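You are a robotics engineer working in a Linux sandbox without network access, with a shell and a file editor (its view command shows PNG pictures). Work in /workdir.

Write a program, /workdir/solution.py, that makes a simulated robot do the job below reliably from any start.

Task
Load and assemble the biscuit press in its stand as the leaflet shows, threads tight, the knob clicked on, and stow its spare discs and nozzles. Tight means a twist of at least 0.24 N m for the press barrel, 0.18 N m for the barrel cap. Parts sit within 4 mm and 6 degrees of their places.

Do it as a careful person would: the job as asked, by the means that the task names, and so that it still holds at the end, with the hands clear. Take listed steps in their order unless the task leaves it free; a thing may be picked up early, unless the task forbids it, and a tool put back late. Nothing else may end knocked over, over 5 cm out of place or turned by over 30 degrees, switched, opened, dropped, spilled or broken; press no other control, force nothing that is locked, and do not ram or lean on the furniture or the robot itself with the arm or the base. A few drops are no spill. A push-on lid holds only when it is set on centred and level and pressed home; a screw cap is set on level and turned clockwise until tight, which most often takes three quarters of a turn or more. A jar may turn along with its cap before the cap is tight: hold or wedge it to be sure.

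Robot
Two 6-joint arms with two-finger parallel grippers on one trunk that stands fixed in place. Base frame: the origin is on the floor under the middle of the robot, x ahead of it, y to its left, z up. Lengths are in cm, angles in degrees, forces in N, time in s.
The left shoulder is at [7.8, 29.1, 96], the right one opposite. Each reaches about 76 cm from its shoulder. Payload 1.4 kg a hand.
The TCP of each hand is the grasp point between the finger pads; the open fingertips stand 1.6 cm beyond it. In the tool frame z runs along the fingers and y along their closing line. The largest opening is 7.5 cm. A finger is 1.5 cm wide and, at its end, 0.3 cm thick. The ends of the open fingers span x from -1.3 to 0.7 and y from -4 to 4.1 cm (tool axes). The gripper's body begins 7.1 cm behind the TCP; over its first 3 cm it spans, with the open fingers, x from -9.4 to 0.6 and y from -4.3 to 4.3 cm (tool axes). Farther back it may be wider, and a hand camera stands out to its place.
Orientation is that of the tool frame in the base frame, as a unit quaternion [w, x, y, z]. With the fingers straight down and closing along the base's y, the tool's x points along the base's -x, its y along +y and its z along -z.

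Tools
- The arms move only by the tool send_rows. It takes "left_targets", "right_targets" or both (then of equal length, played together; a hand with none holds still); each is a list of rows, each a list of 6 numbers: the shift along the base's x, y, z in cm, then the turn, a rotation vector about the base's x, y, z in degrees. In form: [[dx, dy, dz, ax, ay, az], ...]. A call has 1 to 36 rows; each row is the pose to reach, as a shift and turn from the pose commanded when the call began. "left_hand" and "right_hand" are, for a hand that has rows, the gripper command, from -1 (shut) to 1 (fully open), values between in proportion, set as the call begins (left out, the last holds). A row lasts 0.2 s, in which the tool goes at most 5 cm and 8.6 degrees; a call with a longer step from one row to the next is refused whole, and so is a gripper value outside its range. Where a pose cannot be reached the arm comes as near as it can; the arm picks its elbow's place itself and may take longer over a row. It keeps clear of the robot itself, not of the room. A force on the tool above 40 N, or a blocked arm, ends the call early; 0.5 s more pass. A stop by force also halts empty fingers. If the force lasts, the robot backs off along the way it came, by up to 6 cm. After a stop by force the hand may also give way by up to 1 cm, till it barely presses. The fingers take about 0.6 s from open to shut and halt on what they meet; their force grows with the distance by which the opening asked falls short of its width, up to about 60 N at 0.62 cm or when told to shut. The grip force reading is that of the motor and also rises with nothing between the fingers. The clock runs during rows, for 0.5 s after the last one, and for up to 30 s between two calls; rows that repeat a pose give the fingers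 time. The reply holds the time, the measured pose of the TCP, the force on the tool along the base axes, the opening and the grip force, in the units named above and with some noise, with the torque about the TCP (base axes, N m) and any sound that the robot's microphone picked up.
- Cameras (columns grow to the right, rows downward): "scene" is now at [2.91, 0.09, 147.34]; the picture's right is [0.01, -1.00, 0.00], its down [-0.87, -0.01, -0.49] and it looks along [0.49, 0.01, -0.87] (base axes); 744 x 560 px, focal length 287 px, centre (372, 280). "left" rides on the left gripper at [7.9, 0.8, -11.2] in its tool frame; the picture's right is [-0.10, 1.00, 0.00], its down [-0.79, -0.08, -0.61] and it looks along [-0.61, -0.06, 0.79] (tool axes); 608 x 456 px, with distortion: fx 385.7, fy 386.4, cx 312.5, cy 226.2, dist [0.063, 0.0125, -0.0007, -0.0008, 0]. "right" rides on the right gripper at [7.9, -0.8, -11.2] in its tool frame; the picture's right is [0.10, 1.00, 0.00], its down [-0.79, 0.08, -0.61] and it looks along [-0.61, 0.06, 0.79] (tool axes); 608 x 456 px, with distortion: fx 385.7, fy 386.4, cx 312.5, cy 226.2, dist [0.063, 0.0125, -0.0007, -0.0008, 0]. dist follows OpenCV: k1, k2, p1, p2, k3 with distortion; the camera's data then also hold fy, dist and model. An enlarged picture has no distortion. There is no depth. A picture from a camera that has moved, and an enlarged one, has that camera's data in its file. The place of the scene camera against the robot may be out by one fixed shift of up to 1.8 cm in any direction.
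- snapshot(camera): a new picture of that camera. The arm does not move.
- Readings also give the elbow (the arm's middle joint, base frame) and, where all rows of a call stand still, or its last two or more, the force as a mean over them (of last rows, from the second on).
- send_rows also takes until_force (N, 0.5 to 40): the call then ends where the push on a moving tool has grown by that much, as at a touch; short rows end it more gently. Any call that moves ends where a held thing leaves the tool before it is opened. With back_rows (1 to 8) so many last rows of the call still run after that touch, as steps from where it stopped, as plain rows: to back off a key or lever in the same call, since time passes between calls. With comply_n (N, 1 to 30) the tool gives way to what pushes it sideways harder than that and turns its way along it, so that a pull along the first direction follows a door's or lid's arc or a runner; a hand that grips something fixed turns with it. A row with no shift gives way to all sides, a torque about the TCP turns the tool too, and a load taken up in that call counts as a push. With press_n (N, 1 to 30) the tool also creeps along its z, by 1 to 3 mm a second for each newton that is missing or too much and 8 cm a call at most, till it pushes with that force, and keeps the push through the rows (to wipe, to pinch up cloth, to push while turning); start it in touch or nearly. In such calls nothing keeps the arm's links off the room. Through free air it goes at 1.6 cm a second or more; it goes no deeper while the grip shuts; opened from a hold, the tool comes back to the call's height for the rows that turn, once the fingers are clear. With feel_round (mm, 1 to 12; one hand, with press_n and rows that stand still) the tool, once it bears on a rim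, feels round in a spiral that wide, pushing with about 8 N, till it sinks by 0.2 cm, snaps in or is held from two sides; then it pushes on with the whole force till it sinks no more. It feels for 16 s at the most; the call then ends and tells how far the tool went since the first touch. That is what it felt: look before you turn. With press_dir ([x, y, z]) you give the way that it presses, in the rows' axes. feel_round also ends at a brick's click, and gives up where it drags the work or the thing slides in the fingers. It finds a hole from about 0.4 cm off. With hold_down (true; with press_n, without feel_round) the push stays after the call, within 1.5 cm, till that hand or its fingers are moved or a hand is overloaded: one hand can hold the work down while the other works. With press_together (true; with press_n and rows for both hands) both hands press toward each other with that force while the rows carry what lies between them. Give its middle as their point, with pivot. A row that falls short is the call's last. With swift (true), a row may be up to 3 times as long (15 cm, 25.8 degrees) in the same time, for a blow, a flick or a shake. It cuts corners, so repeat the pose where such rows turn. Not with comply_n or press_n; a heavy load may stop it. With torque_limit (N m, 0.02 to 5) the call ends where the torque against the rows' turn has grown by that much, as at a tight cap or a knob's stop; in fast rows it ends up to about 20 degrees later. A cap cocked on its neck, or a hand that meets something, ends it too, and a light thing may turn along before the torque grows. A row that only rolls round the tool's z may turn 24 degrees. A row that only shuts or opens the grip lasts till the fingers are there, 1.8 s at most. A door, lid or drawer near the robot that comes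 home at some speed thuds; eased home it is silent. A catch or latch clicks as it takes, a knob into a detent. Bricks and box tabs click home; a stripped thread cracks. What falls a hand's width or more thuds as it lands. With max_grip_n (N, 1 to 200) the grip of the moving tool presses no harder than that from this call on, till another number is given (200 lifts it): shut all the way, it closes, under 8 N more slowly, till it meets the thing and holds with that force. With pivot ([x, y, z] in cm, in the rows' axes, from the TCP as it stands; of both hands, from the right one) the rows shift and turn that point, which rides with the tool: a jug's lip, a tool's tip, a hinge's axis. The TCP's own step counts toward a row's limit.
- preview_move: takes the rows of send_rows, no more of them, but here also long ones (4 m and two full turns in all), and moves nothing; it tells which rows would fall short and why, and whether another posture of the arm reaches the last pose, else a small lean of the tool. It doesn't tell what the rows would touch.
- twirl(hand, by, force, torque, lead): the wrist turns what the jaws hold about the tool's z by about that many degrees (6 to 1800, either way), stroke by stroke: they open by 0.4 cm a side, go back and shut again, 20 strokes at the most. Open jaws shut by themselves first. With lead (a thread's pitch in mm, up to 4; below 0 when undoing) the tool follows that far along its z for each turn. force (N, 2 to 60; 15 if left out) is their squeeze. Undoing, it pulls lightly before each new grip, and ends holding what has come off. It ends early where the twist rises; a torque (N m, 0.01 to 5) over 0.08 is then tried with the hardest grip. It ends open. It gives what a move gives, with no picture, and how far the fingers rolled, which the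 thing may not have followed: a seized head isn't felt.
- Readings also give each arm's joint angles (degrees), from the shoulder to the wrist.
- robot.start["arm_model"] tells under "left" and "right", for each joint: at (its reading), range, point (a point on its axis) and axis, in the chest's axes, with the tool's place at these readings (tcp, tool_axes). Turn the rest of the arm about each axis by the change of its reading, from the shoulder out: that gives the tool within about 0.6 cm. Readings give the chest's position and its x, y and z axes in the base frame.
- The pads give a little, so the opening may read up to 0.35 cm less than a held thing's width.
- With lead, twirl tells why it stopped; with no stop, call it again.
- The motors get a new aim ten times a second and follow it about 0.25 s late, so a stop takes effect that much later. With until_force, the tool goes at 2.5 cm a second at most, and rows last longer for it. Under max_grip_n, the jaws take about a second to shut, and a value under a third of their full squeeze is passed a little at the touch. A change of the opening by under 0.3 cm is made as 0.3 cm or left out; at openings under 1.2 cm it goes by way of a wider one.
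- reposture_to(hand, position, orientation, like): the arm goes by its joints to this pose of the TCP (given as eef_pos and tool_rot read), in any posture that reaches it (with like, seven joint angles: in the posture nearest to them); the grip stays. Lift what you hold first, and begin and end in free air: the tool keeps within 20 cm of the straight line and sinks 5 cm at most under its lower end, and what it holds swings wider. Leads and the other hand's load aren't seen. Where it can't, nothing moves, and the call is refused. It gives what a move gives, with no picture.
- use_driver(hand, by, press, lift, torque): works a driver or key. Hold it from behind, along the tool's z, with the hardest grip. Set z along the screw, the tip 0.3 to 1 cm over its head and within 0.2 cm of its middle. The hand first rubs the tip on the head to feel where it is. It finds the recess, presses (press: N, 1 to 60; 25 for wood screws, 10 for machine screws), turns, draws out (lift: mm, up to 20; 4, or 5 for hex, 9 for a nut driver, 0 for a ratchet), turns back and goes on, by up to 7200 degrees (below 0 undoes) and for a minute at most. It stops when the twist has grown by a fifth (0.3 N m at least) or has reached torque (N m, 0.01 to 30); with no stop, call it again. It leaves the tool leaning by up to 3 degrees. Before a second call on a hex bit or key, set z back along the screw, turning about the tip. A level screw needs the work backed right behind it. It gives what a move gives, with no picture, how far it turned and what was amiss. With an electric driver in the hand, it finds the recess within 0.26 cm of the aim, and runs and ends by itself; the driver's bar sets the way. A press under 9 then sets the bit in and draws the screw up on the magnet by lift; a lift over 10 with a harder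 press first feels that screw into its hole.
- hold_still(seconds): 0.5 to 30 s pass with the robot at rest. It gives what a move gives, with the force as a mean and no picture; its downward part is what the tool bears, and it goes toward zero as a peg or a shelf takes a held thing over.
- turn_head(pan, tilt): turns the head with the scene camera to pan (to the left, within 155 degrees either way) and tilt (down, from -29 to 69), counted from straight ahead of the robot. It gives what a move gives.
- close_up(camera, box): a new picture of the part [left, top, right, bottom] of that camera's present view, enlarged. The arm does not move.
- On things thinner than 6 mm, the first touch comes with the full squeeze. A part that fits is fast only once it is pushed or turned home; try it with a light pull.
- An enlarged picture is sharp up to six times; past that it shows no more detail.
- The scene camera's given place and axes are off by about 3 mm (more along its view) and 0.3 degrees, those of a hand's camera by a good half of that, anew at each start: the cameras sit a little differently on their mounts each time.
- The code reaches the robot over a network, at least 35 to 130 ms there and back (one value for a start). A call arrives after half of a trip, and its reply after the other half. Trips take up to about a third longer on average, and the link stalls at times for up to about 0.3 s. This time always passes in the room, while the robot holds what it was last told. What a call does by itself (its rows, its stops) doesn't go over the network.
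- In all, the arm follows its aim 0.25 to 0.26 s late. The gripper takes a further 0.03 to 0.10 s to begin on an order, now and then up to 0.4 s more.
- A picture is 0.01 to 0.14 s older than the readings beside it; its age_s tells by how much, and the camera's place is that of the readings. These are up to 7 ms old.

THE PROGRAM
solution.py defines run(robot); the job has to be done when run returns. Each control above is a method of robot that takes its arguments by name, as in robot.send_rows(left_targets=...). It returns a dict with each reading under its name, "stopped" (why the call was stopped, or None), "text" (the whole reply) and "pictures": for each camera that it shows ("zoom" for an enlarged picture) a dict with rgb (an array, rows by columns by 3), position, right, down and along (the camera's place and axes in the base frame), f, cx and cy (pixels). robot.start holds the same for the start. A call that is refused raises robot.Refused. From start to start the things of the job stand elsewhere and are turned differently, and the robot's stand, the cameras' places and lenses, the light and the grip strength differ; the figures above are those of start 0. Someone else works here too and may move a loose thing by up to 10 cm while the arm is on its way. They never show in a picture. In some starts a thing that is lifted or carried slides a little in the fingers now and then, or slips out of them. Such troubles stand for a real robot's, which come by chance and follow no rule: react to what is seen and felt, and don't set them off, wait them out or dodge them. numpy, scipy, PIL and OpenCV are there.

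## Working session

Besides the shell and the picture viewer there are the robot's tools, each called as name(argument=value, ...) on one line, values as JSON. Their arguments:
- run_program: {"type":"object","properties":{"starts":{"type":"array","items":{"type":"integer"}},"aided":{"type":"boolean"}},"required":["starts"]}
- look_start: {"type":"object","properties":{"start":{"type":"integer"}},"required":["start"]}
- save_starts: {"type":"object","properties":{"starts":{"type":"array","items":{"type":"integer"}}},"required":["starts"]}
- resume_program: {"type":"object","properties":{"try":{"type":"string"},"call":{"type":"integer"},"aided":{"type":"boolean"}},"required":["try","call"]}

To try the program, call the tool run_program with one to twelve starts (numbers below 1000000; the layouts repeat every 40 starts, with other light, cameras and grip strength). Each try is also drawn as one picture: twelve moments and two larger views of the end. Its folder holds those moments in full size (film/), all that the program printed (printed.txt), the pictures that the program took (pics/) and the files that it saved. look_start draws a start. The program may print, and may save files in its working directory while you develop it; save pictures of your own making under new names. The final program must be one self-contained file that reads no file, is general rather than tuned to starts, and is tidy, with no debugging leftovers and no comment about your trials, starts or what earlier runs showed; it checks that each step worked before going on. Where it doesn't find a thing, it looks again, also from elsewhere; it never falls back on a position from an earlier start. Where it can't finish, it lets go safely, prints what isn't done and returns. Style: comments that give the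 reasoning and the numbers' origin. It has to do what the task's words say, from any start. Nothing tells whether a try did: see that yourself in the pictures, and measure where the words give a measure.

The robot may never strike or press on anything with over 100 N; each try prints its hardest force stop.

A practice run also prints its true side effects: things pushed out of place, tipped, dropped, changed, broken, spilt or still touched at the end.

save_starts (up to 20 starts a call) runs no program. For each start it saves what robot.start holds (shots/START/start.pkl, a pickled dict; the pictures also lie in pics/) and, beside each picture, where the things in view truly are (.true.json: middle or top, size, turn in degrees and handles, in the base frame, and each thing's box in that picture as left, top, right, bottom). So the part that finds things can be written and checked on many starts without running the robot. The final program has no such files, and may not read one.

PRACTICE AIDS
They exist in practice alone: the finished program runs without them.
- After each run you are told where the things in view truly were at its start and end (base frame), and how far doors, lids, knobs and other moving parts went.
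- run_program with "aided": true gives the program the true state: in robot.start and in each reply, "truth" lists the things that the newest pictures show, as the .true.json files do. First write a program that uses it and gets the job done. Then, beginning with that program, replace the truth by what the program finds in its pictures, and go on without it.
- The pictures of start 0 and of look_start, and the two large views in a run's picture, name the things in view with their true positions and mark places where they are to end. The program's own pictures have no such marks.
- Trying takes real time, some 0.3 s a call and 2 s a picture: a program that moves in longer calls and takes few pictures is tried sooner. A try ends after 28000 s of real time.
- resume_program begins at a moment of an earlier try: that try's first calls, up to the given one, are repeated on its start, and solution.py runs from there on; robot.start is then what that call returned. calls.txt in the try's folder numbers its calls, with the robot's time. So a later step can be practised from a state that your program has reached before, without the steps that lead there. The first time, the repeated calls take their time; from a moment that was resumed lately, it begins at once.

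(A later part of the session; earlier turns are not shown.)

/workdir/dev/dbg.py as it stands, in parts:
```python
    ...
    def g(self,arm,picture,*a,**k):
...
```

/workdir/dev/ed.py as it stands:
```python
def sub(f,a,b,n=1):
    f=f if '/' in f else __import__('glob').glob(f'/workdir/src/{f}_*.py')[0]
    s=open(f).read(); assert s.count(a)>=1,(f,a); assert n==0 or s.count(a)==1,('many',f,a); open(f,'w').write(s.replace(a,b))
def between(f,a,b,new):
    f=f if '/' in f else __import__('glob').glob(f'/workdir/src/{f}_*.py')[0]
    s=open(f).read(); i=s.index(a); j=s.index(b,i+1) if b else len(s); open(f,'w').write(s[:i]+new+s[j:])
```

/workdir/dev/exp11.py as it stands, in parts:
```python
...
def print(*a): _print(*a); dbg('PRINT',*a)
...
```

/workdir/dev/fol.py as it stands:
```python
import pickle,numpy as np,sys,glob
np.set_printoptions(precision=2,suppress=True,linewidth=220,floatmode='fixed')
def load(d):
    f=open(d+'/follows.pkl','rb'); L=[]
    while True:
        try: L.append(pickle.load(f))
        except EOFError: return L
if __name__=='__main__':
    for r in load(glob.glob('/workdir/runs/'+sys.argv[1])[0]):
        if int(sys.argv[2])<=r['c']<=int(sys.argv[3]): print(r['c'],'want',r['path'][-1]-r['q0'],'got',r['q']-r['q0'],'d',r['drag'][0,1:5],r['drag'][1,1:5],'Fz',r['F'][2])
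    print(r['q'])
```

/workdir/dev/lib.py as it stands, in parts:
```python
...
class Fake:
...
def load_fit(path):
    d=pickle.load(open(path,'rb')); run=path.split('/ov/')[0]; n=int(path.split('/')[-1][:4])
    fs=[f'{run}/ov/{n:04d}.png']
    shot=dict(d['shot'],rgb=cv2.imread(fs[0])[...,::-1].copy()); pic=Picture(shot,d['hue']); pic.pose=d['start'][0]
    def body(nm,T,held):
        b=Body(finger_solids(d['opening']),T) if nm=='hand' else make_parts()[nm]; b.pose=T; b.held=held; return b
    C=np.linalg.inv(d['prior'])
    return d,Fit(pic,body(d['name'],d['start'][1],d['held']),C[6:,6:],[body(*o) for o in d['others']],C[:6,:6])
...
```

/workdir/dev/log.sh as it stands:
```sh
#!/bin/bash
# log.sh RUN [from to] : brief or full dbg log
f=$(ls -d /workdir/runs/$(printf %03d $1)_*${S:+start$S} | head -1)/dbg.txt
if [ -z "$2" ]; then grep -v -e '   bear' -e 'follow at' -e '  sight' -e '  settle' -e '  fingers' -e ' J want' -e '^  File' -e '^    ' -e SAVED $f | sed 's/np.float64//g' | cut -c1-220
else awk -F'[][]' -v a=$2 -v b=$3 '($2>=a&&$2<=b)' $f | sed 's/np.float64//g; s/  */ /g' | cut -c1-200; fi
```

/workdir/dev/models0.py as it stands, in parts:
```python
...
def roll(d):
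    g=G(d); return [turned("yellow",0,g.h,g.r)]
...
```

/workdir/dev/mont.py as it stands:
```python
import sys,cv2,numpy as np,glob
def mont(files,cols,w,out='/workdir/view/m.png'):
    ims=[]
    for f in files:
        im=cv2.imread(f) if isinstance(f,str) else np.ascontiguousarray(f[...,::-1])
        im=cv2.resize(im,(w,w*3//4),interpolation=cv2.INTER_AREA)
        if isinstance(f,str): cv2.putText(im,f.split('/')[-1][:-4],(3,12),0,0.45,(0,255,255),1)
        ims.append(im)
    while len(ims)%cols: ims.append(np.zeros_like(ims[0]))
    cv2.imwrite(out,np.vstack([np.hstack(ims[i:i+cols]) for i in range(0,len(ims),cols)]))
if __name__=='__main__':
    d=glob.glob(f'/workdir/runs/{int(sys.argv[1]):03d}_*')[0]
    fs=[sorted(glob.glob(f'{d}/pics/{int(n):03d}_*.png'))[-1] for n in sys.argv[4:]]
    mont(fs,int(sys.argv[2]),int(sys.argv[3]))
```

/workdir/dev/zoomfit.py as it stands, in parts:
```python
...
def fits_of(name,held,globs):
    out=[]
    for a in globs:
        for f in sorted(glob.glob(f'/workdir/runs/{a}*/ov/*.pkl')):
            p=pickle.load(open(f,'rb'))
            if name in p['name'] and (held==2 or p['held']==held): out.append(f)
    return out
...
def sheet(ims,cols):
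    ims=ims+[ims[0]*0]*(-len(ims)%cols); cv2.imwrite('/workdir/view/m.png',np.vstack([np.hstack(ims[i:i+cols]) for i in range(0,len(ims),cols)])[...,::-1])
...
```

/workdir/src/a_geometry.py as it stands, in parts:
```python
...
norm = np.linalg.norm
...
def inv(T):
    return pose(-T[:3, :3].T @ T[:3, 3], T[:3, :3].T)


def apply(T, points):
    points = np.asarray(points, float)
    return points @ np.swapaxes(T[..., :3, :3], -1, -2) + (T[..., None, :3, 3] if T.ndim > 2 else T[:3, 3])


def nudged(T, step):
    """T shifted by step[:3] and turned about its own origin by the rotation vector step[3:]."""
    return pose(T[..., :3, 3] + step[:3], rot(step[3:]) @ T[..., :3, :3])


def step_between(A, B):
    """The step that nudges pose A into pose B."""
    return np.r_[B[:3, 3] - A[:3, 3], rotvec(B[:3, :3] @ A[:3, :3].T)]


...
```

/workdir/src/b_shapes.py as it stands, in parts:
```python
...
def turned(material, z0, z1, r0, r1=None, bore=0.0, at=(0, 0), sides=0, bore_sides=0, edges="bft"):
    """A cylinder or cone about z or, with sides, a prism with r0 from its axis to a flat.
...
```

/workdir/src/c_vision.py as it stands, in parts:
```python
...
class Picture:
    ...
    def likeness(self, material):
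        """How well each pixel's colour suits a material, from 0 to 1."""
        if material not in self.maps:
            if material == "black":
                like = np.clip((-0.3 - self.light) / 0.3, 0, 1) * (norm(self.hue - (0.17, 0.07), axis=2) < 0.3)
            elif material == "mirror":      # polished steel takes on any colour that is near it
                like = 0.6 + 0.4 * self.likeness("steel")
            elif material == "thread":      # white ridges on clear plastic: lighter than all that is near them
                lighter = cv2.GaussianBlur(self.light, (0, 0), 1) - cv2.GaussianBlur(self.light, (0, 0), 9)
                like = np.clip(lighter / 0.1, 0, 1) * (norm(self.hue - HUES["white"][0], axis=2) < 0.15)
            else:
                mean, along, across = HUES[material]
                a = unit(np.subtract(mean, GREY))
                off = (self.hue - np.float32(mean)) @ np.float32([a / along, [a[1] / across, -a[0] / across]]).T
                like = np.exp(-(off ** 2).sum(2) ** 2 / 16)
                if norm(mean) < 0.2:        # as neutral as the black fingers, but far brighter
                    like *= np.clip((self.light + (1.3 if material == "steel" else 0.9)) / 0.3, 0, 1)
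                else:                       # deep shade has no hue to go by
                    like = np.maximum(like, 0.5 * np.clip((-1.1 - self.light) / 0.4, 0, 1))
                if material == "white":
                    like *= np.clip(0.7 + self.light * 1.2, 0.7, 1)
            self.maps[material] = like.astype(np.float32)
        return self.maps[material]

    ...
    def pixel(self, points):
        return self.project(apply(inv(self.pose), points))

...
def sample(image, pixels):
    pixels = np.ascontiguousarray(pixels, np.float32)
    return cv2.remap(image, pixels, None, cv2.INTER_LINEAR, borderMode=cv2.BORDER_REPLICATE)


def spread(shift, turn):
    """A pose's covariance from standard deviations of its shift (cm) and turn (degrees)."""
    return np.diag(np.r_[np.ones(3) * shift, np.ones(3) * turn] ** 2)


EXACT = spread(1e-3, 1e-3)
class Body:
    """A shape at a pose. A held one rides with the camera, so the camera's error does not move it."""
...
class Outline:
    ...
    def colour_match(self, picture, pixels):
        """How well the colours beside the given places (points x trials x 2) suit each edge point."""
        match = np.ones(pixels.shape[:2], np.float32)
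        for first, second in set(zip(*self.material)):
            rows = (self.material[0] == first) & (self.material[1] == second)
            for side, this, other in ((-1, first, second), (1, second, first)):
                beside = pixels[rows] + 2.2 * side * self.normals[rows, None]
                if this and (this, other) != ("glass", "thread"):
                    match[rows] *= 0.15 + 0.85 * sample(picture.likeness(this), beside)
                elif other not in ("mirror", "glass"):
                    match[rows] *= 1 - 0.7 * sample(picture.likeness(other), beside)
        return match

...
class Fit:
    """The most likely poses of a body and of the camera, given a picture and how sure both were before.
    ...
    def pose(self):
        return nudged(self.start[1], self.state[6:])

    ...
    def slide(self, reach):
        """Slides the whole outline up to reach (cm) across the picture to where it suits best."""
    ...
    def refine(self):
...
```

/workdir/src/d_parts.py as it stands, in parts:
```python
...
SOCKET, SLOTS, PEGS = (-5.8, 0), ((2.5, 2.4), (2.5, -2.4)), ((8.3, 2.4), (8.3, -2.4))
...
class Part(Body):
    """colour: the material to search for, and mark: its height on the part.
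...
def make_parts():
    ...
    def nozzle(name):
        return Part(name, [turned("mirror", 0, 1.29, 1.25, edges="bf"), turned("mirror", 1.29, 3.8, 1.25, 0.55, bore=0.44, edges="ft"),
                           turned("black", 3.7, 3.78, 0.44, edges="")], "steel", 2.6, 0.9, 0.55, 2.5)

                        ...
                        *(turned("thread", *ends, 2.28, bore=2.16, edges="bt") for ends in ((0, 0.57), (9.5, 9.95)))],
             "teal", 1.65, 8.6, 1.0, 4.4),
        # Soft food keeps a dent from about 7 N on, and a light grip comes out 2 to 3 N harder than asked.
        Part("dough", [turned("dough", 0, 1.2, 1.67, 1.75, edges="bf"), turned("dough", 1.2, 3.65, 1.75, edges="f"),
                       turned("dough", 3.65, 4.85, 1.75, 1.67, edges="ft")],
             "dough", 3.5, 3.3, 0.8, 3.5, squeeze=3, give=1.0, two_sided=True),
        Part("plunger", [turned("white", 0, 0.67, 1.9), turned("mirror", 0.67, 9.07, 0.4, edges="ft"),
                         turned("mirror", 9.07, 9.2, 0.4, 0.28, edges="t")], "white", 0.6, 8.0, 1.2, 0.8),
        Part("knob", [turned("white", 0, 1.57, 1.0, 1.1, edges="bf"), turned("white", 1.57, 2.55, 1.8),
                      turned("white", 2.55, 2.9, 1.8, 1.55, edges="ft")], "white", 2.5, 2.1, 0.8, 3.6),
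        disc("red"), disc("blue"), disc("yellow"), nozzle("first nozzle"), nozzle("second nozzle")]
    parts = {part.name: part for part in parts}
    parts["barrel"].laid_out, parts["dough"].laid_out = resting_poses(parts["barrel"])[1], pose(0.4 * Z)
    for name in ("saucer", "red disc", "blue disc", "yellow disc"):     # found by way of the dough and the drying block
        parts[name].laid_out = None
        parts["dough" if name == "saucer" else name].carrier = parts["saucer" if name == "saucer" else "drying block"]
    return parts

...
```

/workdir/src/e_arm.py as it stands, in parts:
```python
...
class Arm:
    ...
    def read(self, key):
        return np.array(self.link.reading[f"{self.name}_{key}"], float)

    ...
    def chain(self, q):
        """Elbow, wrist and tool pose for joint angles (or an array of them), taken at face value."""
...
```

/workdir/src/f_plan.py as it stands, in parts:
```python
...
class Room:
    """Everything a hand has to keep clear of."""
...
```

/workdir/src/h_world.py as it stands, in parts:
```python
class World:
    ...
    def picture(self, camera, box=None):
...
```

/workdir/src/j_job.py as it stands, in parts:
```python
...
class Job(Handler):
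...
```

View /workdir/view/m.png

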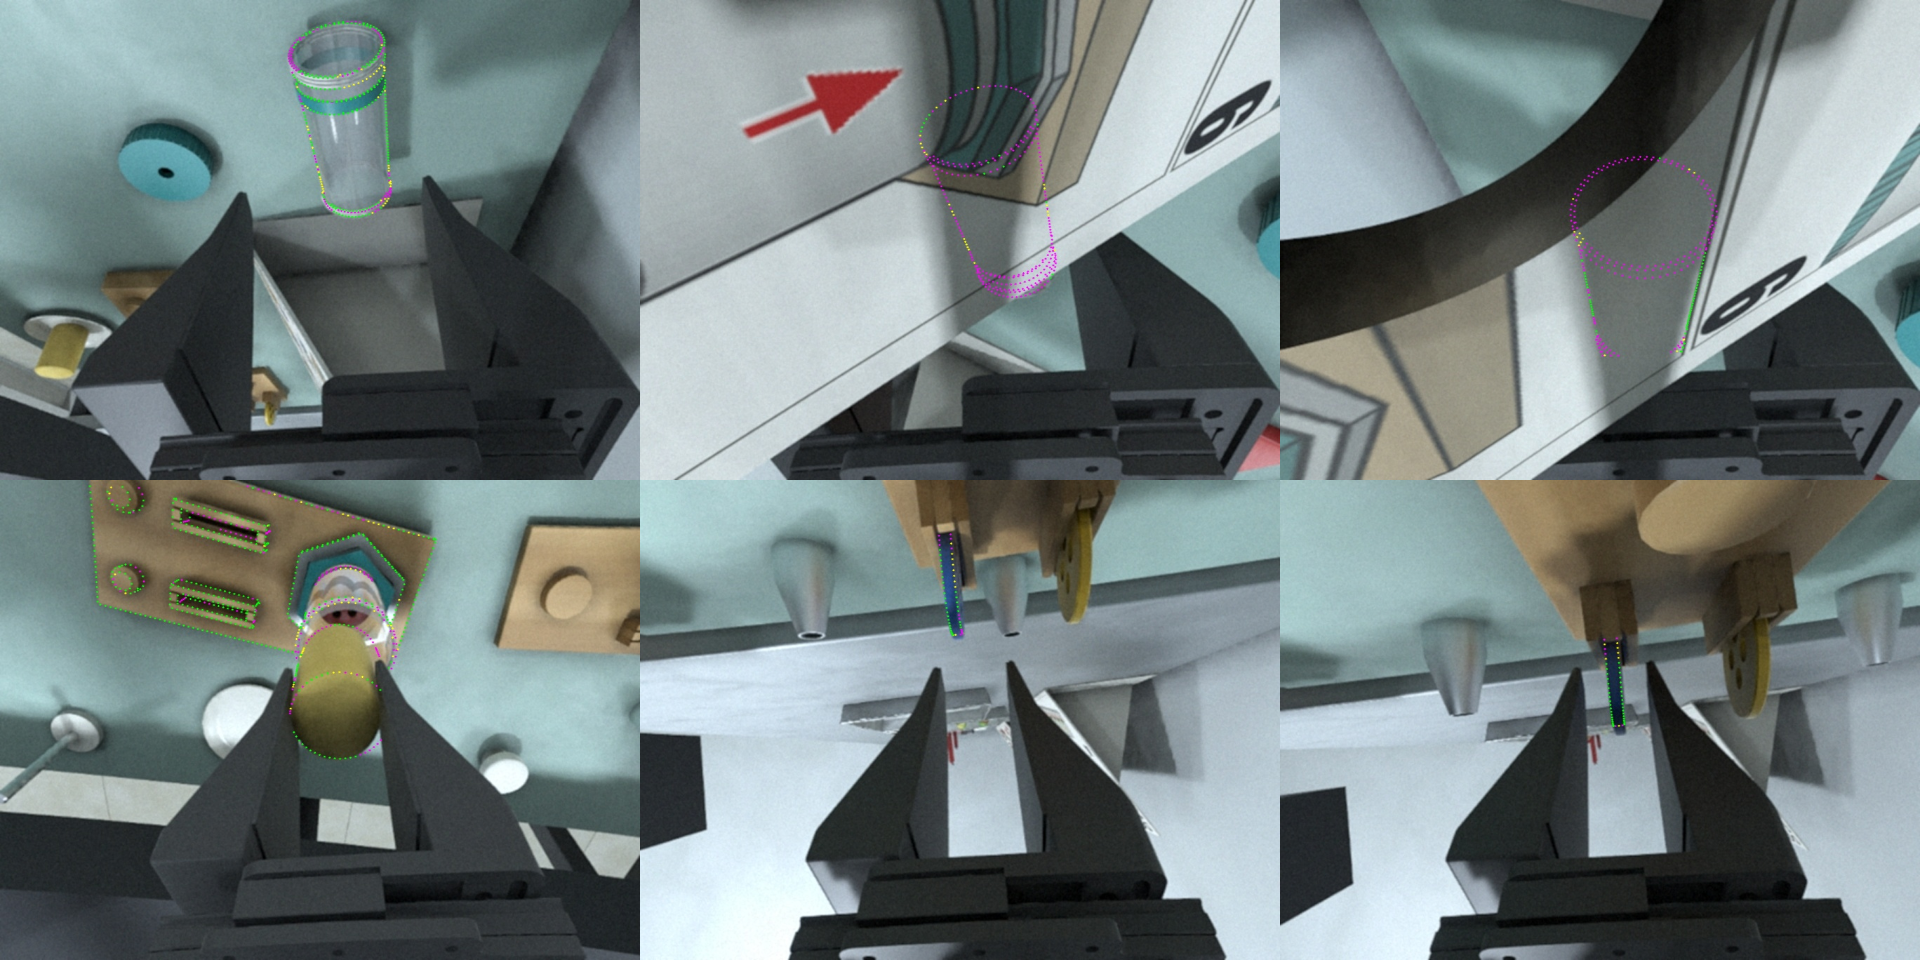

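```bash
cd /workdir && cat > dev/chart.py <<'EOF'
exec(open('/workdir/dev/lib.py').read())
ims=[]
for a in sys.argv[1:]:
    p=sorted(glob.glob(f'/workdir/runs/{a}/state_*.pkl'),key=lambda s:int(s.split('_')[-1][:-4]))[0] if '_' in a else f'/workdir/surv/{a}.pkl'
    st=pickle.load(open(p,'rb')); room=Room({}); room.__dict__.update(st['room']); pic=Picture(*st['overview'])
    cells = np.stack(np.meshgrid(*map(np.arange, room.SHAPE), indexing="ij"), -1) * room.CELL + room.CORNER
    px=pic.pixel(np.c_[cells.reshape(-1, 2), np.full(cells[..., 0].size, room.table)]).reshape(cells.shape)
    im=sample(np.asarray(pic.shot['rgb']),px).copy(); im[(room.backdrop>0)&(room.backdrop<1.1)]=(255,0,0); im[(room.bare>0)&(room.bare<0.6)]=(0,0,255)
    ims.append(cv2.resize(im[::-1,::-1],None,fx=2,fy=2,interpolation=cv2.INTER_NEAREST))
ims+=[ims[0]*0]*(-len(ims)%3)
cv2.imwrite('/workdir/view/m.png',np.vstack([np.hstack(ims[i:i+3]) for i in range(0,len(ims),3)])[...,::-1])
EOF
python3 dev/chart.py 049_start3 049_start19 049_start38 049_start2 049_start4 049_start8
cat > dev/fol3.py <<'EOF'
exec(open('/workdir/dev/lib.py').read())
R=np.load('/workdir/dev/fol.npy'); j0=Job(Fake(0))
def levers(arm,q):
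    out=[]
    for pt in (0,1,2):
        def z(q):
            e,w,T=arm.chain(q); return [apply(T,(-3,0,-12))[...,0,2] if T.ndim>2 else 0,w[...,2],e[...,2]][pt]
        out.append(np.stack([(z(q+0.5*e)-z(q-0.5*e))*57.3 for e in np.eye(6)],-1))
    return out
Q=R[:,9:15]; G=np.zeros((len(R),3))
for s in (0,1):
    m=R[:,0]%2==s; L=levers(j0.arms[s],Q[m])
    for k in range(3): G[m,k]=L[k][np.arange(m.sum()),R[m,1].astype(int)]
for j in range(6):
    m=(R[:,1]==j)&(R[:,7]>0.15)&(R[:,5]<4); r=R[m]; g=G[m]; w=r[:,2]; y=r[:,5]; big=np.exp(-r[:,3]/4)
    def fit(F,label):
        F=np.column_stack(F); W=np.ones(len(y))
        for _ in range(8):
            b=np.linalg.lstsq(F*W[:,None],y*W,rcond=None)[0]; e=y-F@b; W=1/np.sqrt(np.maximum(np.abs(e),0.15))
        print(j,label,f'mad {np.median(np.abs(e)):.2f} small {np.median(np.abs(e[r[:,3]<2])):.2f}',b[:7].round(3)); return b
    one=np.ones(len(y)); runs=[(r[:,0]==k)*1. for k in range(12)]
    print(j,f'adaptive mad {np.median(np.abs(y-r[:,6])):.2f} small {np.median(np.abs(y-r[:,6])[r[:,3]<2]):.2f}')
    fit([one,w,big],'const  ')
    fit([one,w,big,w*g[:,0],np.abs(g[:,0])],'grav   ')
    b=fit([big,w*g[:,0],np.abs(g[:,0])]+runs+[w*x for x in runs],'grav+run'); print('    w',b[3:15],'\n    c',b[15:27])
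    b=fit([big,np.abs(g[:,0])]+runs+[w*x for x in runs]+[w*x*g[:,0] for x in runs],'run*grav'); print('    g',b[26:38]*10)
EOF
python3 dev/fol3.py
```

```text
0 adaptive mad 0.12 small 0.10
0 const   mad 0.15 small 0.13 [ 0.35 -0.09  0.18]
0 grav    mad 0.15 small 0.13 [ 0.35 -0.09  0.18  0.    0.  ]
0 grav+run mad 0.13 small 0.10 [0.15 0.   0.   0.37 0.39 0.3  0.42]
    w [0.37 0.39 0.31 0.42 0.34 0.3  0.31 0.4  0.42 0.36 0.25 0.39] 
    c [-0.04 -0.2   0.01 -0.08 -0.44  0.02 -0.15 -0.07 -0.02 -0.03 -0.12 -0.06]
0 run*grav mad 0.13 small 0.10 [ 0.15 -0.    0.37  0.39  0.3   0.42  0.34]
    g [0. 0. 0. 0. 0. 0. 0. 0. 0. 0. 0. 0.]
1 adaptive mad 0.23 small 0.18
1 const   mad 0.31 small 0.28 [ 1.49 -0.15  0.36]
1 grav    mad 0.21 small 0.22 [0.46 0.2  0.05 0.01 0.03]
1 grav+run mad 0.20 small 0.18 [0.07 0.01 0.03 0.41 0.65 0.54 0.55]
    w [0.41 0.65 0.54 0.55 0.45 0.57 0.44 0.5  0.51 0.63 0.6  0.59] 
    c [ 0.04  0.36  0.07 -0.02  0.48  0.15  0.15  0.12  0.07  0.1   0.43  0.04]
1 run*grav mad 0.19 small 0.18 [0.05 0.03 0.4  0.65 0.51 0.55 0.41]
    g [0.18 0.34 0.01 0.18 0.   0.08 0.09 0.06 0.16 0.01 0.06 0.15]
2 adaptive mad 0.27 small 0.23
2 const   mad 0.30 small 0.31 [ 1.06 -0.21 -0.08]
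2 grav    mad 0.30 small 0.31 [ 0.85 -0.41 -0.1  -0.01  0.01]
2 grav+run mad 0.26 small 0.25 [-0.11 -0.    0.01  0.82  0.8   0.78  0.72]
    w [0.83 0.8  0.78 0.72 1.02 0.9  0.83 0.61 0.78 0.71 0.71 0.76] 
    c [-0.14 -0.62 -0.26 -0.12 -0.22 -0.31 -0.07 -0.24 -0.32 -0.28 -0.78 -0.27]
2 run*grav mad 0.26 small 0.25 [-0.11  0.01  0.83  0.8   0.8   0.75  1.03]
    g [ 0.01 -0.23  0.15 -0.25  0.   -0.05 -0.12 -0.04 -0.06  0.37  0.09 -0.14]
3 adaptive mad 0.21 small 0.19
3 const   mad 0.25 small 0.25 [ 1.43 -0.01 -0.14]
3 grav    mad 0.24 small 0.24 [ 1.4  -0.01 -0.15  0.    0.01]
3 grav+run mad 0.21 small 0.21 [-0.16 -0.    0.01  1.36  1.32  1.47  1.15]
    w [1.36 1.32 1.47 1.15 1.57 1.4  1.22 1.47 1.41 1.18 1.19 1.54] 
    c [-0.03  0.15  0.   -0.06 -0.27  0.01 -0.36 -0.01  0.04 -0.02  0.21  0.04]
3 run*grav mad 0.22 small 0.22 [-0.16  0.01  1.37  1.32  1.48  1.17  1.54]
    g [-0.01  0.    0.05 -0.05 -0.38  0.05  0.09  0.03  0.13 -0.13 -0.03 -0.03]
4 adaptive mad 0.13 small 0.12
4 const   mad 0.16 small 0.16 [ 1.24 -0.03 -0.12]
4 grav    mad 0.16 small 0.17 [ 1.21 -0.02 -0.09  0.01  0.  ]
4 grav+run mad 0.13 small 0.12 [-0.07  0.01  0.    0.94  1.14  1.16  1.39]
    w [0.94 1.14 1.16 1.39 1.39 1.   1.42 1.17 1.31 1.19 1.05 1.14] 
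    c [ 0.05  0.06 -0.01 -0.08 -0.12 -0.01 -0.08  0.03 -0.   -0.01  0.   -0.01]
4 run*grav mad 0.12 small 0.11 [-0.08  0.    0.94  1.14  1.16  1.4   1.36]
    g [ 0.2   0.19  0.07 -0.1   0.32  0.01 -0.11  0.08  0.06 -0.07  0.27  0.02]
5 adaptive mad 0.18 small 0.16
5 const   mad 0.16 small 0.15 [ 1.1  -0.04 -0.28]
5 grav    mad 0.16 small 0.15 [ 1.09 -0.04 -0.28  0.    0.03]
5 grav+run mad 0.13 small 0.10 [-0.3   0.01  0.02  1.14  1.03  1.22  1.03]
    w [1.14 1.03 1.22 1.03 1.   1.2  0.99 0.99 1.19 1.12 0.95 1.27] 
    c [-0.   -0.22  0.03 -0.08 -0.37 -0.01 -0.03  0.    0.04 -0.05 -0.04 -0.03]
5 run*grav mad 0.13 small 0.10 [-0.3   0.03  1.14  1.03  1.22  1.03  1.  ]
    g [ 0.16 -2.75  0.89 -0.06 -0.14 -0.04 -2.23  0.47  1.38 -0.62  0.28 -0.28]
```

View /workdir/view/m.png

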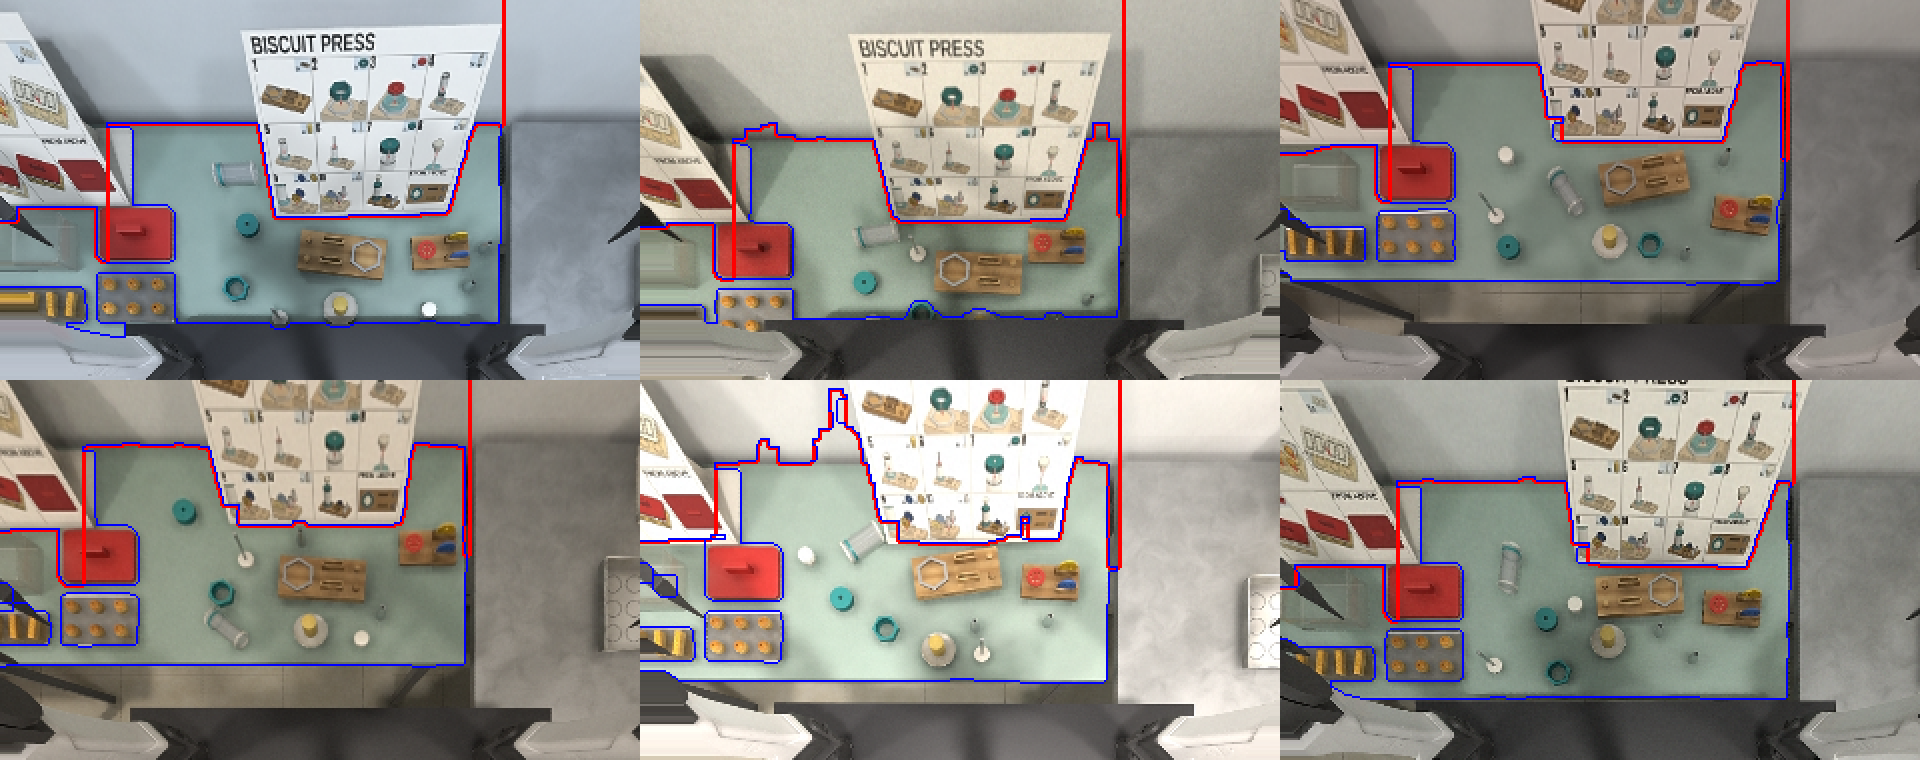

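```bash
cd /workdir && cat > dev/fol4.py <<'EOF'
exec(open('/workdir/dev/lib.py').read())
import re
from fol import load
j0=Job(Fake(0))
for n in (0,3,8,19):
    j=Job(Fake(n))
    for a in j.arms:
        T=a.chain(a.joints)[2]; q=a.read('tool_rot'); E=pose(a.read('eef_pos'),Rotation.from_quat(np.roll(q,-1)).as_matrix()); print(n,a.name,step_between(T,E))
for d in sorted(glob.glob('/workdir/runs/049_*')):
    res=[int(l.split()[0]) for l in open(d+'/calls.txt') if 'reposture' in l]
    L=load(d)
    for arm in ('left','right'):
        cuts=[0]+[c for c in res if [r for r in L if r['c']<c][-1]['arm']==arm]+[9999]
        for a,b in zip(cuts,cuts[1:]):
            rows=[]
            for r in L:
                if r['arm']!=arm or not a<r['c']<b or abs(r['F'][2])>1.3: continue
                at=r['q0'].copy(); way=np.zeros(6)
                for q in r['path']:
                    mv=np.abs(q-at)>0.06; way=np.where(mv,np.sign(q-at),way); at=np.where(mv,q,at)
                rows+=[(j,way[j],r['drag'][0 if way[j]>0 else 1,j]+(at[j]-r['q'][j])*way[j]) for j in range(6) if way[j] and abs(r['q'][j]-r['q0'][j])>0.15]
            rows=np.array(rows)
            if len(rows)>150:
                m=np.array([[np.median(rows[(rows[:,0]==j)&(rows[:,1]==w),2]) for j in range(6)] for w in (1,-1)])
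                print(d[-8:],arm[0],f'{a:4d}-{b:4d}','c',(m[0]-m[1])/2,'w',m.mean(0))
EOF
python3 dev/fol4.py
```

```text
0 left [-0.05  0.02  0.00  0.02  0.11 -0.06]
0 right [-0.02  0.02  0.02  0.08  0.01  0.04]
3 left [ 0.05  0.01 -0.04  0.07 -0.02  0.01]
3 right [-0.03  0.02  0.01 -0.01 -0.04  0.14]
8 left [ 0.03  0.01  0.04 -0.10 -0.09 -0.05]
8 right [-0.00  0.01 -0.02 -0.07  0.04 -0.01]
19 left [-0.02  0.04  0.01  0.05 -0.02  0.05]
19 right [-0.01  0.04 -0.01  0.03 -0.01 -0.01]
_start19 l    0- 196 c [ 0.00 -0.20 -0.06 -0.09 -0.02  0.20] w [0.39 1.44 0.95 1.28 0.77 0.99]
_start19 l  196- 709 c [-0.04 -0.27 -0.11 -0.02 -0.03 -0.01] w [0.44 1.33 1.03 1.31 0.93 0.98]
_start19 r    0-9999 c [-0.18  0.08 -0.64  0.15  0.03 -0.25] w [0.48 1.65 0.95 1.29 1.09 0.89]
9_start2 l    0- 214 c [ 0.02 -0.48 -0.10  0.05 -0.09  0.12] w [0.43 1.79 1.08 1.43 1.12 1.09]
9_start2 l  214- 401 c [ 0.06 -0.32 -0.29 -0.00 -0.01  0.13] w [0.37 1.92 1.02 1.47 1.13 1.03]
9_start2 l  401-9999 c [-0.02 -0.24 -0.22 -0.03  0.04  0.03] w [0.39 1.93 1.01 1.31 1.12 1.03]
9_start2 r    0-9999 c [-0.04 -0.45 -0.04 -0.05 -0.10 -0.08] w [0.50 2.03 0.97 1.10 1.33 0.84]
9_start3 l   90-9999 c [-0.52  0.21 -0.16 -0.29 -0.21 -0.45] w [0.39 1.79 1.29 1.54 1.46 0.72]
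9_start3 r  338-9999 c [ 0.00 -0.05 -0.31  0.01  0.03 -0.08] w [0.32 1.72 1.11 1.38 1.04 1.09]
_start38 l    0-9999 c [-0.16 -0.01 -0.03 -0.37 -0.07 -0.05] w [0.32 1.41 1.10 1.24 1.40 0.95]
_start38 r    0- 311 c [-0.06 -0.03 -0.25 -0.00 -0.01 -0.06] w [0.54 1.93 0.89 1.52 1.14 0.86]
_start38 r  311- 517 c [-0.03 -0.52  0.05 -0.08  0.00 -0.10] w [0.52 1.95 0.62 1.42 1.15 0.89]
_start38 r  517-9999 c [-0.04  0.01 -0.19  0.02  0.02  0.02] w [0.37 1.27 0.97 1.48 1.14 0.92]
9_start4 l    0- 224 c [-0.03 -0.40 -0.31  0.04 -0.06  0.02] w [0.49 1.97 0.97 1.34 1.30 1.07]
9_start4 l  224- 385 c [ 0.02 -0.35 -0.20  0.06  0.01  0.16] w [0.53 1.70 1.10 1.37 1.28 0.97]
9_start4 r    0-9999 c [-0.05 -0.21 -0.23 -0.00 -0.02 -0.08] w [0.45 1.93 0.96 1.14 1.13 0.95]
9_start8 l    0-9999 c [-0.12  0.06 -0.72  0.27 -0.11 -0.05] w [0.34 1.79 0.88 1.14 1.01 0.78]
9_start8 r    0- 186 c [-0.05 -0.37 -0.09  0.03 -0.02 -0.00] w [0.52 1.88 0.86 1.49 1.06 1.31]
9_start8 r  186-9999 c [-0.06 -0.29 -0.25  0.06  0.00 -0.08] w [0.45 1.85 1.03 1.47 1.12 1.06]
```

```bash
cd /workdir && python3 - <<'EOF'
import pickle,glob
for s in (2,38):
    last=None; out=[]
    for f in sorted(glob.glob(f'runs/049_start{s}/ov/*.pkl')):
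        p=pickle.load(open(f,'rb'))
        for t in p['truth'] or []:
            if t['name']=='press stand':
                v=(t['centre'][0],t['centre'][1],t['yaw'])
                if v!=last: out.append((f[-10:-6],v))
                last=v
    print(s,out)
EOF
S=2 dev/log.sh 49 | grep -v -e find_missing | cut -c1-150 | sed -n '10,50p'; S=38 dev/log.sh 49 158 215 | grep -e bear -e stroke -e 'sight stand' | cut -c1-130
```

```text
2 [('0010', (49.9, 4.4, -93.0)), ('0220', (49.1, 4.5, -100.0)), ('0407', (48.3, 4.6, -106.0))]
38 [('0010', (54.3, -6.8, -79.0)), ('0181', (54.0, -6.7, -78.0)), ('0240', (53.4, -6.6, -75.0)), ('0250', (53.5, -6.6, -75.0)), ('0260', (53.4, -6.6, -75.0)), ('0269', (53.3, -6.6, -75.0)), ('0302', (53.2, -6.5, -74.0)), ('0317', (52.2, -6.3, -79.0))]
[96] lower -0.013901767140765742 0.0s
[109] take ('left', (0.0), 'tilt', (0.0)) 4.1s
[125] ring look [ 0.01 -0.03  0.09] sc 0.54 d ring[50.3, 10.2, 76.0]y26t0 barrel[50.3, 10.2, 82.9]y176t1 el cap[66.8, 38.4, 73.7]y7t0
[130] lower 1.1020202001845973 0.0s
[132] ring look [ 0.01 -0.04  0.07] sc 0.54 d ring[50.3, 10.2, 76.0]y26t0 barrel[50.0, 10.3, 82.4]y176t1 el cap[66.8, 38.4, 73.7]y7t0
[137] lower 1.1907695277310353 0.0s
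[141] ring look [ 0.01 -0.04  0.08] sc 0.53 d ring[50.3, 10.2, 76.0]y26t0 barrel[50.2, 10.2, 82.3]y176t0 el cap[66.8, 38.4, 73.7]y7t0
[146] lower 1.1892488191087693 0.0s
[148] ring look [-0.09 -0.02  0.65] sc 0.26 d ring[50.2, 10.2, 76.7]y28t0 barrel[50.2, 10.2, 82.3]y176t0 el cap[66.8, 38.4, 73.7]y7t0
[151] lower 0.03367061344839328 0.0s
[154] seated? barrel (array([-0.11, -0.13, -0.08]), (0.7)) 
[154] turning_range ('left', (15.000000000427692), 180.0) 0.0s
[168] stroke (180.0, (0.03)) 0.0s
[177] stroke (180.0, (-0.035)) 0.0s
[184] stroke (180.0, (-0.020000000000000004)) 0.0s
[193] stroke (180.0, (-0.010000000000000002)) 0.0s
[200] stroke (180.0, (0.08)) 0.0s
[207] stroke (180.0, (0.06)) 0.0s
[213] TEXT send_rows stopped in row 5 (left hand): the torque grew by the amount asked; the commanded pose is now the measured one ["left joints allow
[215] stroke ((26.486124829734962), (0.635)) 0.0s
[220] seated? barrel (array([-0.18, -0.04, -0.15]), (1.6)) 
[220] DONE barrel t=447 barrel[50.1, 10.2, 81.0]y152t0 el cap[66.8, 38.4, 73.7]y7t0
[231] take ('left', (0.6), 'tilt', (8.0)) 0.4s
[245] lower -0.13062104398207453 0.0s
[248] seated? dough (array([0., 0., 0.]), (0.0)) 
[248] DONE dough t=494 h roll[50.1, 10.3, 78.5]y-162t0
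[260] take ('left', (1.1), 'tilt', (23.0)) 0.3s
[282] lower -0.25471882606998975 0.1s
[286] seated? plunger (array([ 0.2 , -0.09, -0.12]), (0.7)) 
[286] DONE plunger t=560 lunger[50.1, 10.2, 85.6]y-88t0 r knob[35.1, -5.1, 74.4]y-19t0
[298] take ('left', (4.9), 'tilt', (38.0)) 0.3s
[326] lower 0.33791477393683067 0.1s
[330] seated? cap (array([ 0.54, -0.17,  0.1 ]), (6.0)) 
[332] seated? cap (array([ 0.26, -0.08,  0.17]), (5.9)) 
[332] turning_range ('left', (15.000000000427692), 150.0) 0.0s
[345] stroke (150.0, (0.03)) 0.0s
[356] stroke (150.0, (0.0049999999999999906)) 0.0s
[362] stroke (150.0, (0.05000000000000002)) 0.0s
[368] stroke (150.0, (-0.024999999999999994)) 0.0s
[378] stroke (150.0, (-0.009999999999999995)) 0.0s
[384] stroke (150.0, (0.0050000000000000044)) 0.0s
[158] sight stand True sc 0.69 col 0.92 seen 83 cam [-0.07 -0.03 -0.09 -0.04 -0.02 0.01] body [ 0.03 0.01 0. 0. 0. -0.05]
[161] sight stand False sc 0.00 col 0.57 seen 0 cam [0. 0. 0. 0. 0. 0.] body [0. 0. 0. 0. 0. 0.]
[168] sight stand True sc 0.58 col 0.79 seen 20 cam [ 0.08 -0.03 -0.06 0.17 0.07 0.13] body [-0.02 0. 0. -0. -0. -0.17]
[177] bear 12.0 z 85.74 lag 1.32 F [-4.9 -4.6 15. ] M [ 0.24 -0.06 0.12]
[177] stroke (100.0, (0.04999999999999999)) 0.0s
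[181] sight stand True sc 0.63 col 0.77 seen 20 cam [ 0.12 -0.03 0.02 0.11 -0.03 -0.31] body [-0.21 0.01 -0. -0. -0. 0.8 ]
[186] bear 12.0 z 85.54 lag 1.33 F [-4. -5.3 14.5] M [0.19 0.49 0.05]
[186] stroke (100.0, (-0.045)) 0.0s
[190] sight stand True sc 0.25 col 0.42 seen 18 cam [-0.03 -0.01 -0. 0.07 0. -0.14] body [ 0.01 -0.02 -0. -0. -0. 0.35]
[194] bear 12.0 z 85.5 lag 1.28 F [-4.6 -4.9 14.3] M [0.26 0.41 0.06]
[194] stroke (100.0, (-0.010000000000000009)) 0.0s
[198] sight stand True sc 0.24 col 0.40 seen 19 cam [ 0.01 -0.03 0.03 0.03 0.03 -0.1 ] body [-0.04 0.03 -0. -0. -0. 0.3 ]
[207] bear 12.0 z 85.51 lag 1.16 F [-4.6 -6. 14.1] M [0.29 0.3 0.13]
[207] stroke (100.0, (0.065)) 0.0s
[211] sight stand True sc 0.28 col 0.46 seen 17 cam [-0.02 -0.03 -0.03 0.05 -0.09 -0.07] body [-0.02 0.04 0. -0. 0. 0.22]
[214] bear 12.0 z 85.64 lag -0.34 F [ 4. 1.4 11.7] M [-0.18 0.32 0.05]
[215] bear 12.0 z 85.48 lag 1.63 F [-3.5 -4.7 14.7] M [-0.06 0.47 0.1 ]
[215] stroke (100.0, (0.035)) 0.0s
```

```bash
cd /workdir && cat > dev/slot.py <<'EOF'
exec(open('/workdir/dev/zoomfit.py').read().split("if __name__")[0])
best=[]
for f in fits_of('stand',0,['049_start3','049_start19','049_start8']):
    d=pickle.load(open(f,'rb'))
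    if d['score']<0.6: continue
    cam=nudged(d['start'][0],d['state'][:6]); S=nudged(d['start'][1],d['state'][6:]); e=apply(inv(S),cam[:3,3])
    for k,s in enumerate(SLOTS):
        v=apply(inv(cam)@S,(*s,3.8))
        if (np.abs(v[:2])<v[2]*np.array([0.55,0.4])).all(): best.append((norm(v)+8*abs(e[1]-s[1]),f,k))
ims=[]; seen=set()
for c,f,k in sorted(best):
    if (f[:-12],int(f[-10:-6])//25) in seen: continue
    seen.add((f[:-12],int(f[-10:-6])//25))
    d,ft=load_fit(f); ft.state=d['state']; pic=ft.picture; pic.pose=ft.camera
    xs,ys=np.meshgrid(np.arange(-3.2,3.2,0.01),np.arange(-1.2,1.2,0.01)); P=apply(ft.pose,np.stack([xs+SLOTS[k][0],ys+SLOTS[k][1],xs*0+3.8],-1).reshape(-1,3))
    im=sample(np.asarray(pic.shot['rgb']),pic.pixel(P).reshape(*xs.shape,2)).copy()
    for y in (-0.75,-0.35,0.35,0.75): im[int((y+1.2)*100),::8]=(255,0,255)
    ims.append(im)
    if len(ims)==9: break
sheet(ims,3)
EOF
python3 dev/slot.py; grep -h -e 'DONE blue' -e 'DONE yellow' runs/04*/dbg.txt | grep -o '77.4\]y[-0-9]*t[0-9]*' | sed 's/.*t//' | sort | uniq -c
```

```text
      5 85
      1 86
      2 87
      2 88
      5 89
      2 90
      1 91
      3 95
```

View /workdir/view/m.png

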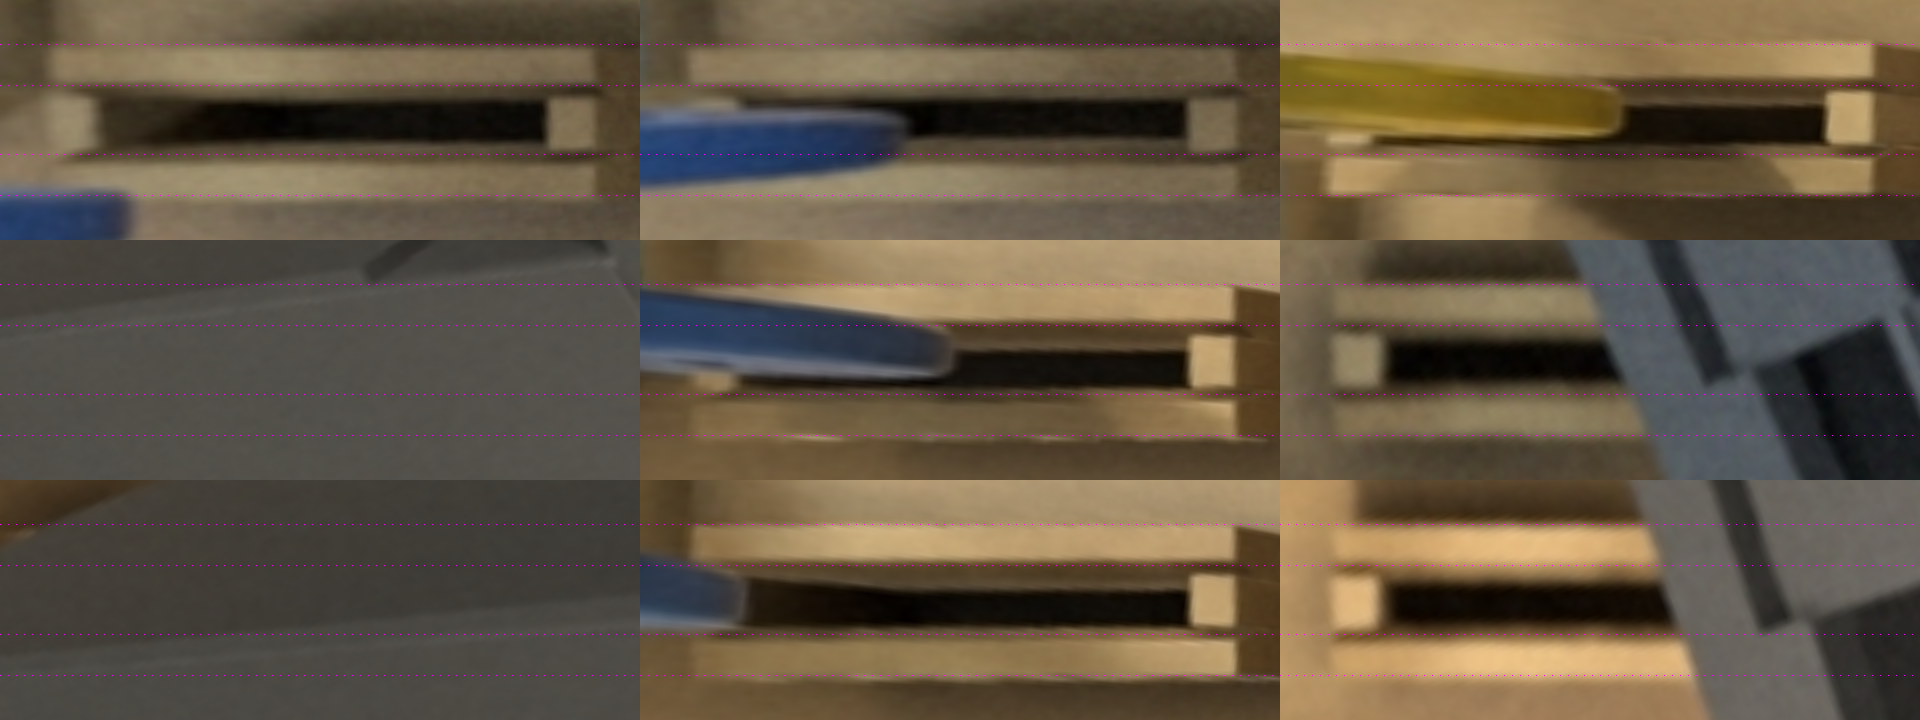

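```bash
cd /workdir && cp -r src /tmp/src_049 && python3 - <<'EOF'
exec(open('/workdir/dev/ed.py').read())
# models
sub('d','''        return Part(name, [turned("mirror", 0, 1.29, 1.25, edges="bf"), turned("mirror", 1.29, 3.8, 1.25, 0.55, bore=0.44, edges="ft"),
                           turned("black", 3.7, 3.78, 0.44, edges="")], "steel", 2.6, 0.9, 0.55, 2.5)''',
'''        return Part(name, [turned("mirror", 0, 1.29, 1.25), turned("mirror", 1.29, 3.8, 1.25, 0.54, bore=0.44, edges="ft"),
                           turned("hollow", 3.7, 3.78, 0.44, edges="")], "steel", 2.6, 0.9, 0.55, 2.5)''')
sub('d','''turned("white", 1.57, 2.55, 1.8),
                      turned("white", 2.55, 2.9, 1.8, 1.55, edges="ft")], "white", 2.5, 2.1, 0.8, 3.6),''',
'''turned("white", 1.57, 2.45, 1.8),
                      turned("white", 2.45, 2.72, 1.8, 1.68, edges="ft"), turned("white", 2.72, 2.9, 1.68, 1.35, edges="t")],
             "white", 2.5, 2.1, 0.8, 3.6),''')
sub('c','''            elif material == "thread":  ''','''            elif material == "hollow":      # the inside of a nozzle is dark, unless light comes in from below
                like = 0.7 + 0.3 * self.likeness("black")
            elif material == "thread":  ''')
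sub('c','''elif other not in ("mirror", "glass"):''','''elif other not in ("mirror", "hollow", "glass"):''')
open('/workdir/src/c_vision.py','a').write('''

def track(picture, body, covariance, others, reach, camera_covariance=EXACT, if_moved=None):
    """Fits a body where it is thought to be and, in case it has moved, up to reach (cm) from there.
    The second fit can be caught by a shadow or a print, so it has to be clearly the better one to count."""
    near = Fit(picture, body, covariance, others, camera_covariance).refine()
    far = Fit(picture, body, covariance if if_moved is None else if_moved, others, camera_covariance).slide(reach).refine()
    return far if far.score > 1.15 * near.score + 0.01 else near
''')
EOF
cat > dev/knobfit.py <<'EOF'
exec(open('/workdir/dev/zoomfit.py').read().split("if __name__")[0])
fs=fits_of('knob',2,['046','049']); L=[]
for f in fs:
    d,ft=load_fit(f)
    if d['score']>0.2: ft.start=(nudged(d['start'][0],d['state'][:6]),nudged(d['start'][1],d['state'][6:])); L.append(ft)
L=L[::2]; print(len(L))
def model(p): return [turned("white", 0, p[0], p[1], p[2], edges="bf"), turned("white", p[0], p[3], 1.8),turned("white", p[3], p[4], 1.8, p[5], edges="ft"), turned("white", p[4], p[6], p[5], p[7], edges="t")]
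def sc(p):
    s=[]
    for ft in L:
        ft.picture.pose=ft.start[0]; b=Body(model(p),ft.start[1],ft.body.held); s.append(Fit(ft.picture,b,spread(0.15,1),ft.others).refine().score)
    return np.mean(s)
p=np.array([1.57,1.0,1.1,2.45,2.72,1.68,2.9,1.35]); best=sc(p); print(best)
for it in range(2):
  for k in (0,1,2,3,4,5,7):
    for s in (1,-1):
        q=p.copy(); q[k]+=s*(0.04 if k in(1,2,5) else 0.07); v=sc(q)
        if v>best+0.001: p,best=q,v; print(p,round(best,3),flush=True); break
EOF
time python3 dev/knobfit.py
```

```text
29
0.458121308039584
[1.57 1.04 1.1  2.45 2.72 1.68 2.9  1.35] 0.463
[1.57 1.04 1.14 2.45 2.72 1.68 2.9  1.35] 0.464
[1.57 1.04 1.14 2.45 2.72 1.64 2.9  1.35] 0.475
[1.57 1.08 1.14 2.45 2.72 1.64 2.9  1.35] 0.482
[1.57 1.08 1.14 2.52 2.72 1.64 2.9  1.35] 0.483
[1.57 1.08 1.14 2.52 2.72 1.6  2.9  1.35] 0.492
real	0m14.148s
user	0m13.965s
sys	0m0.312s
```

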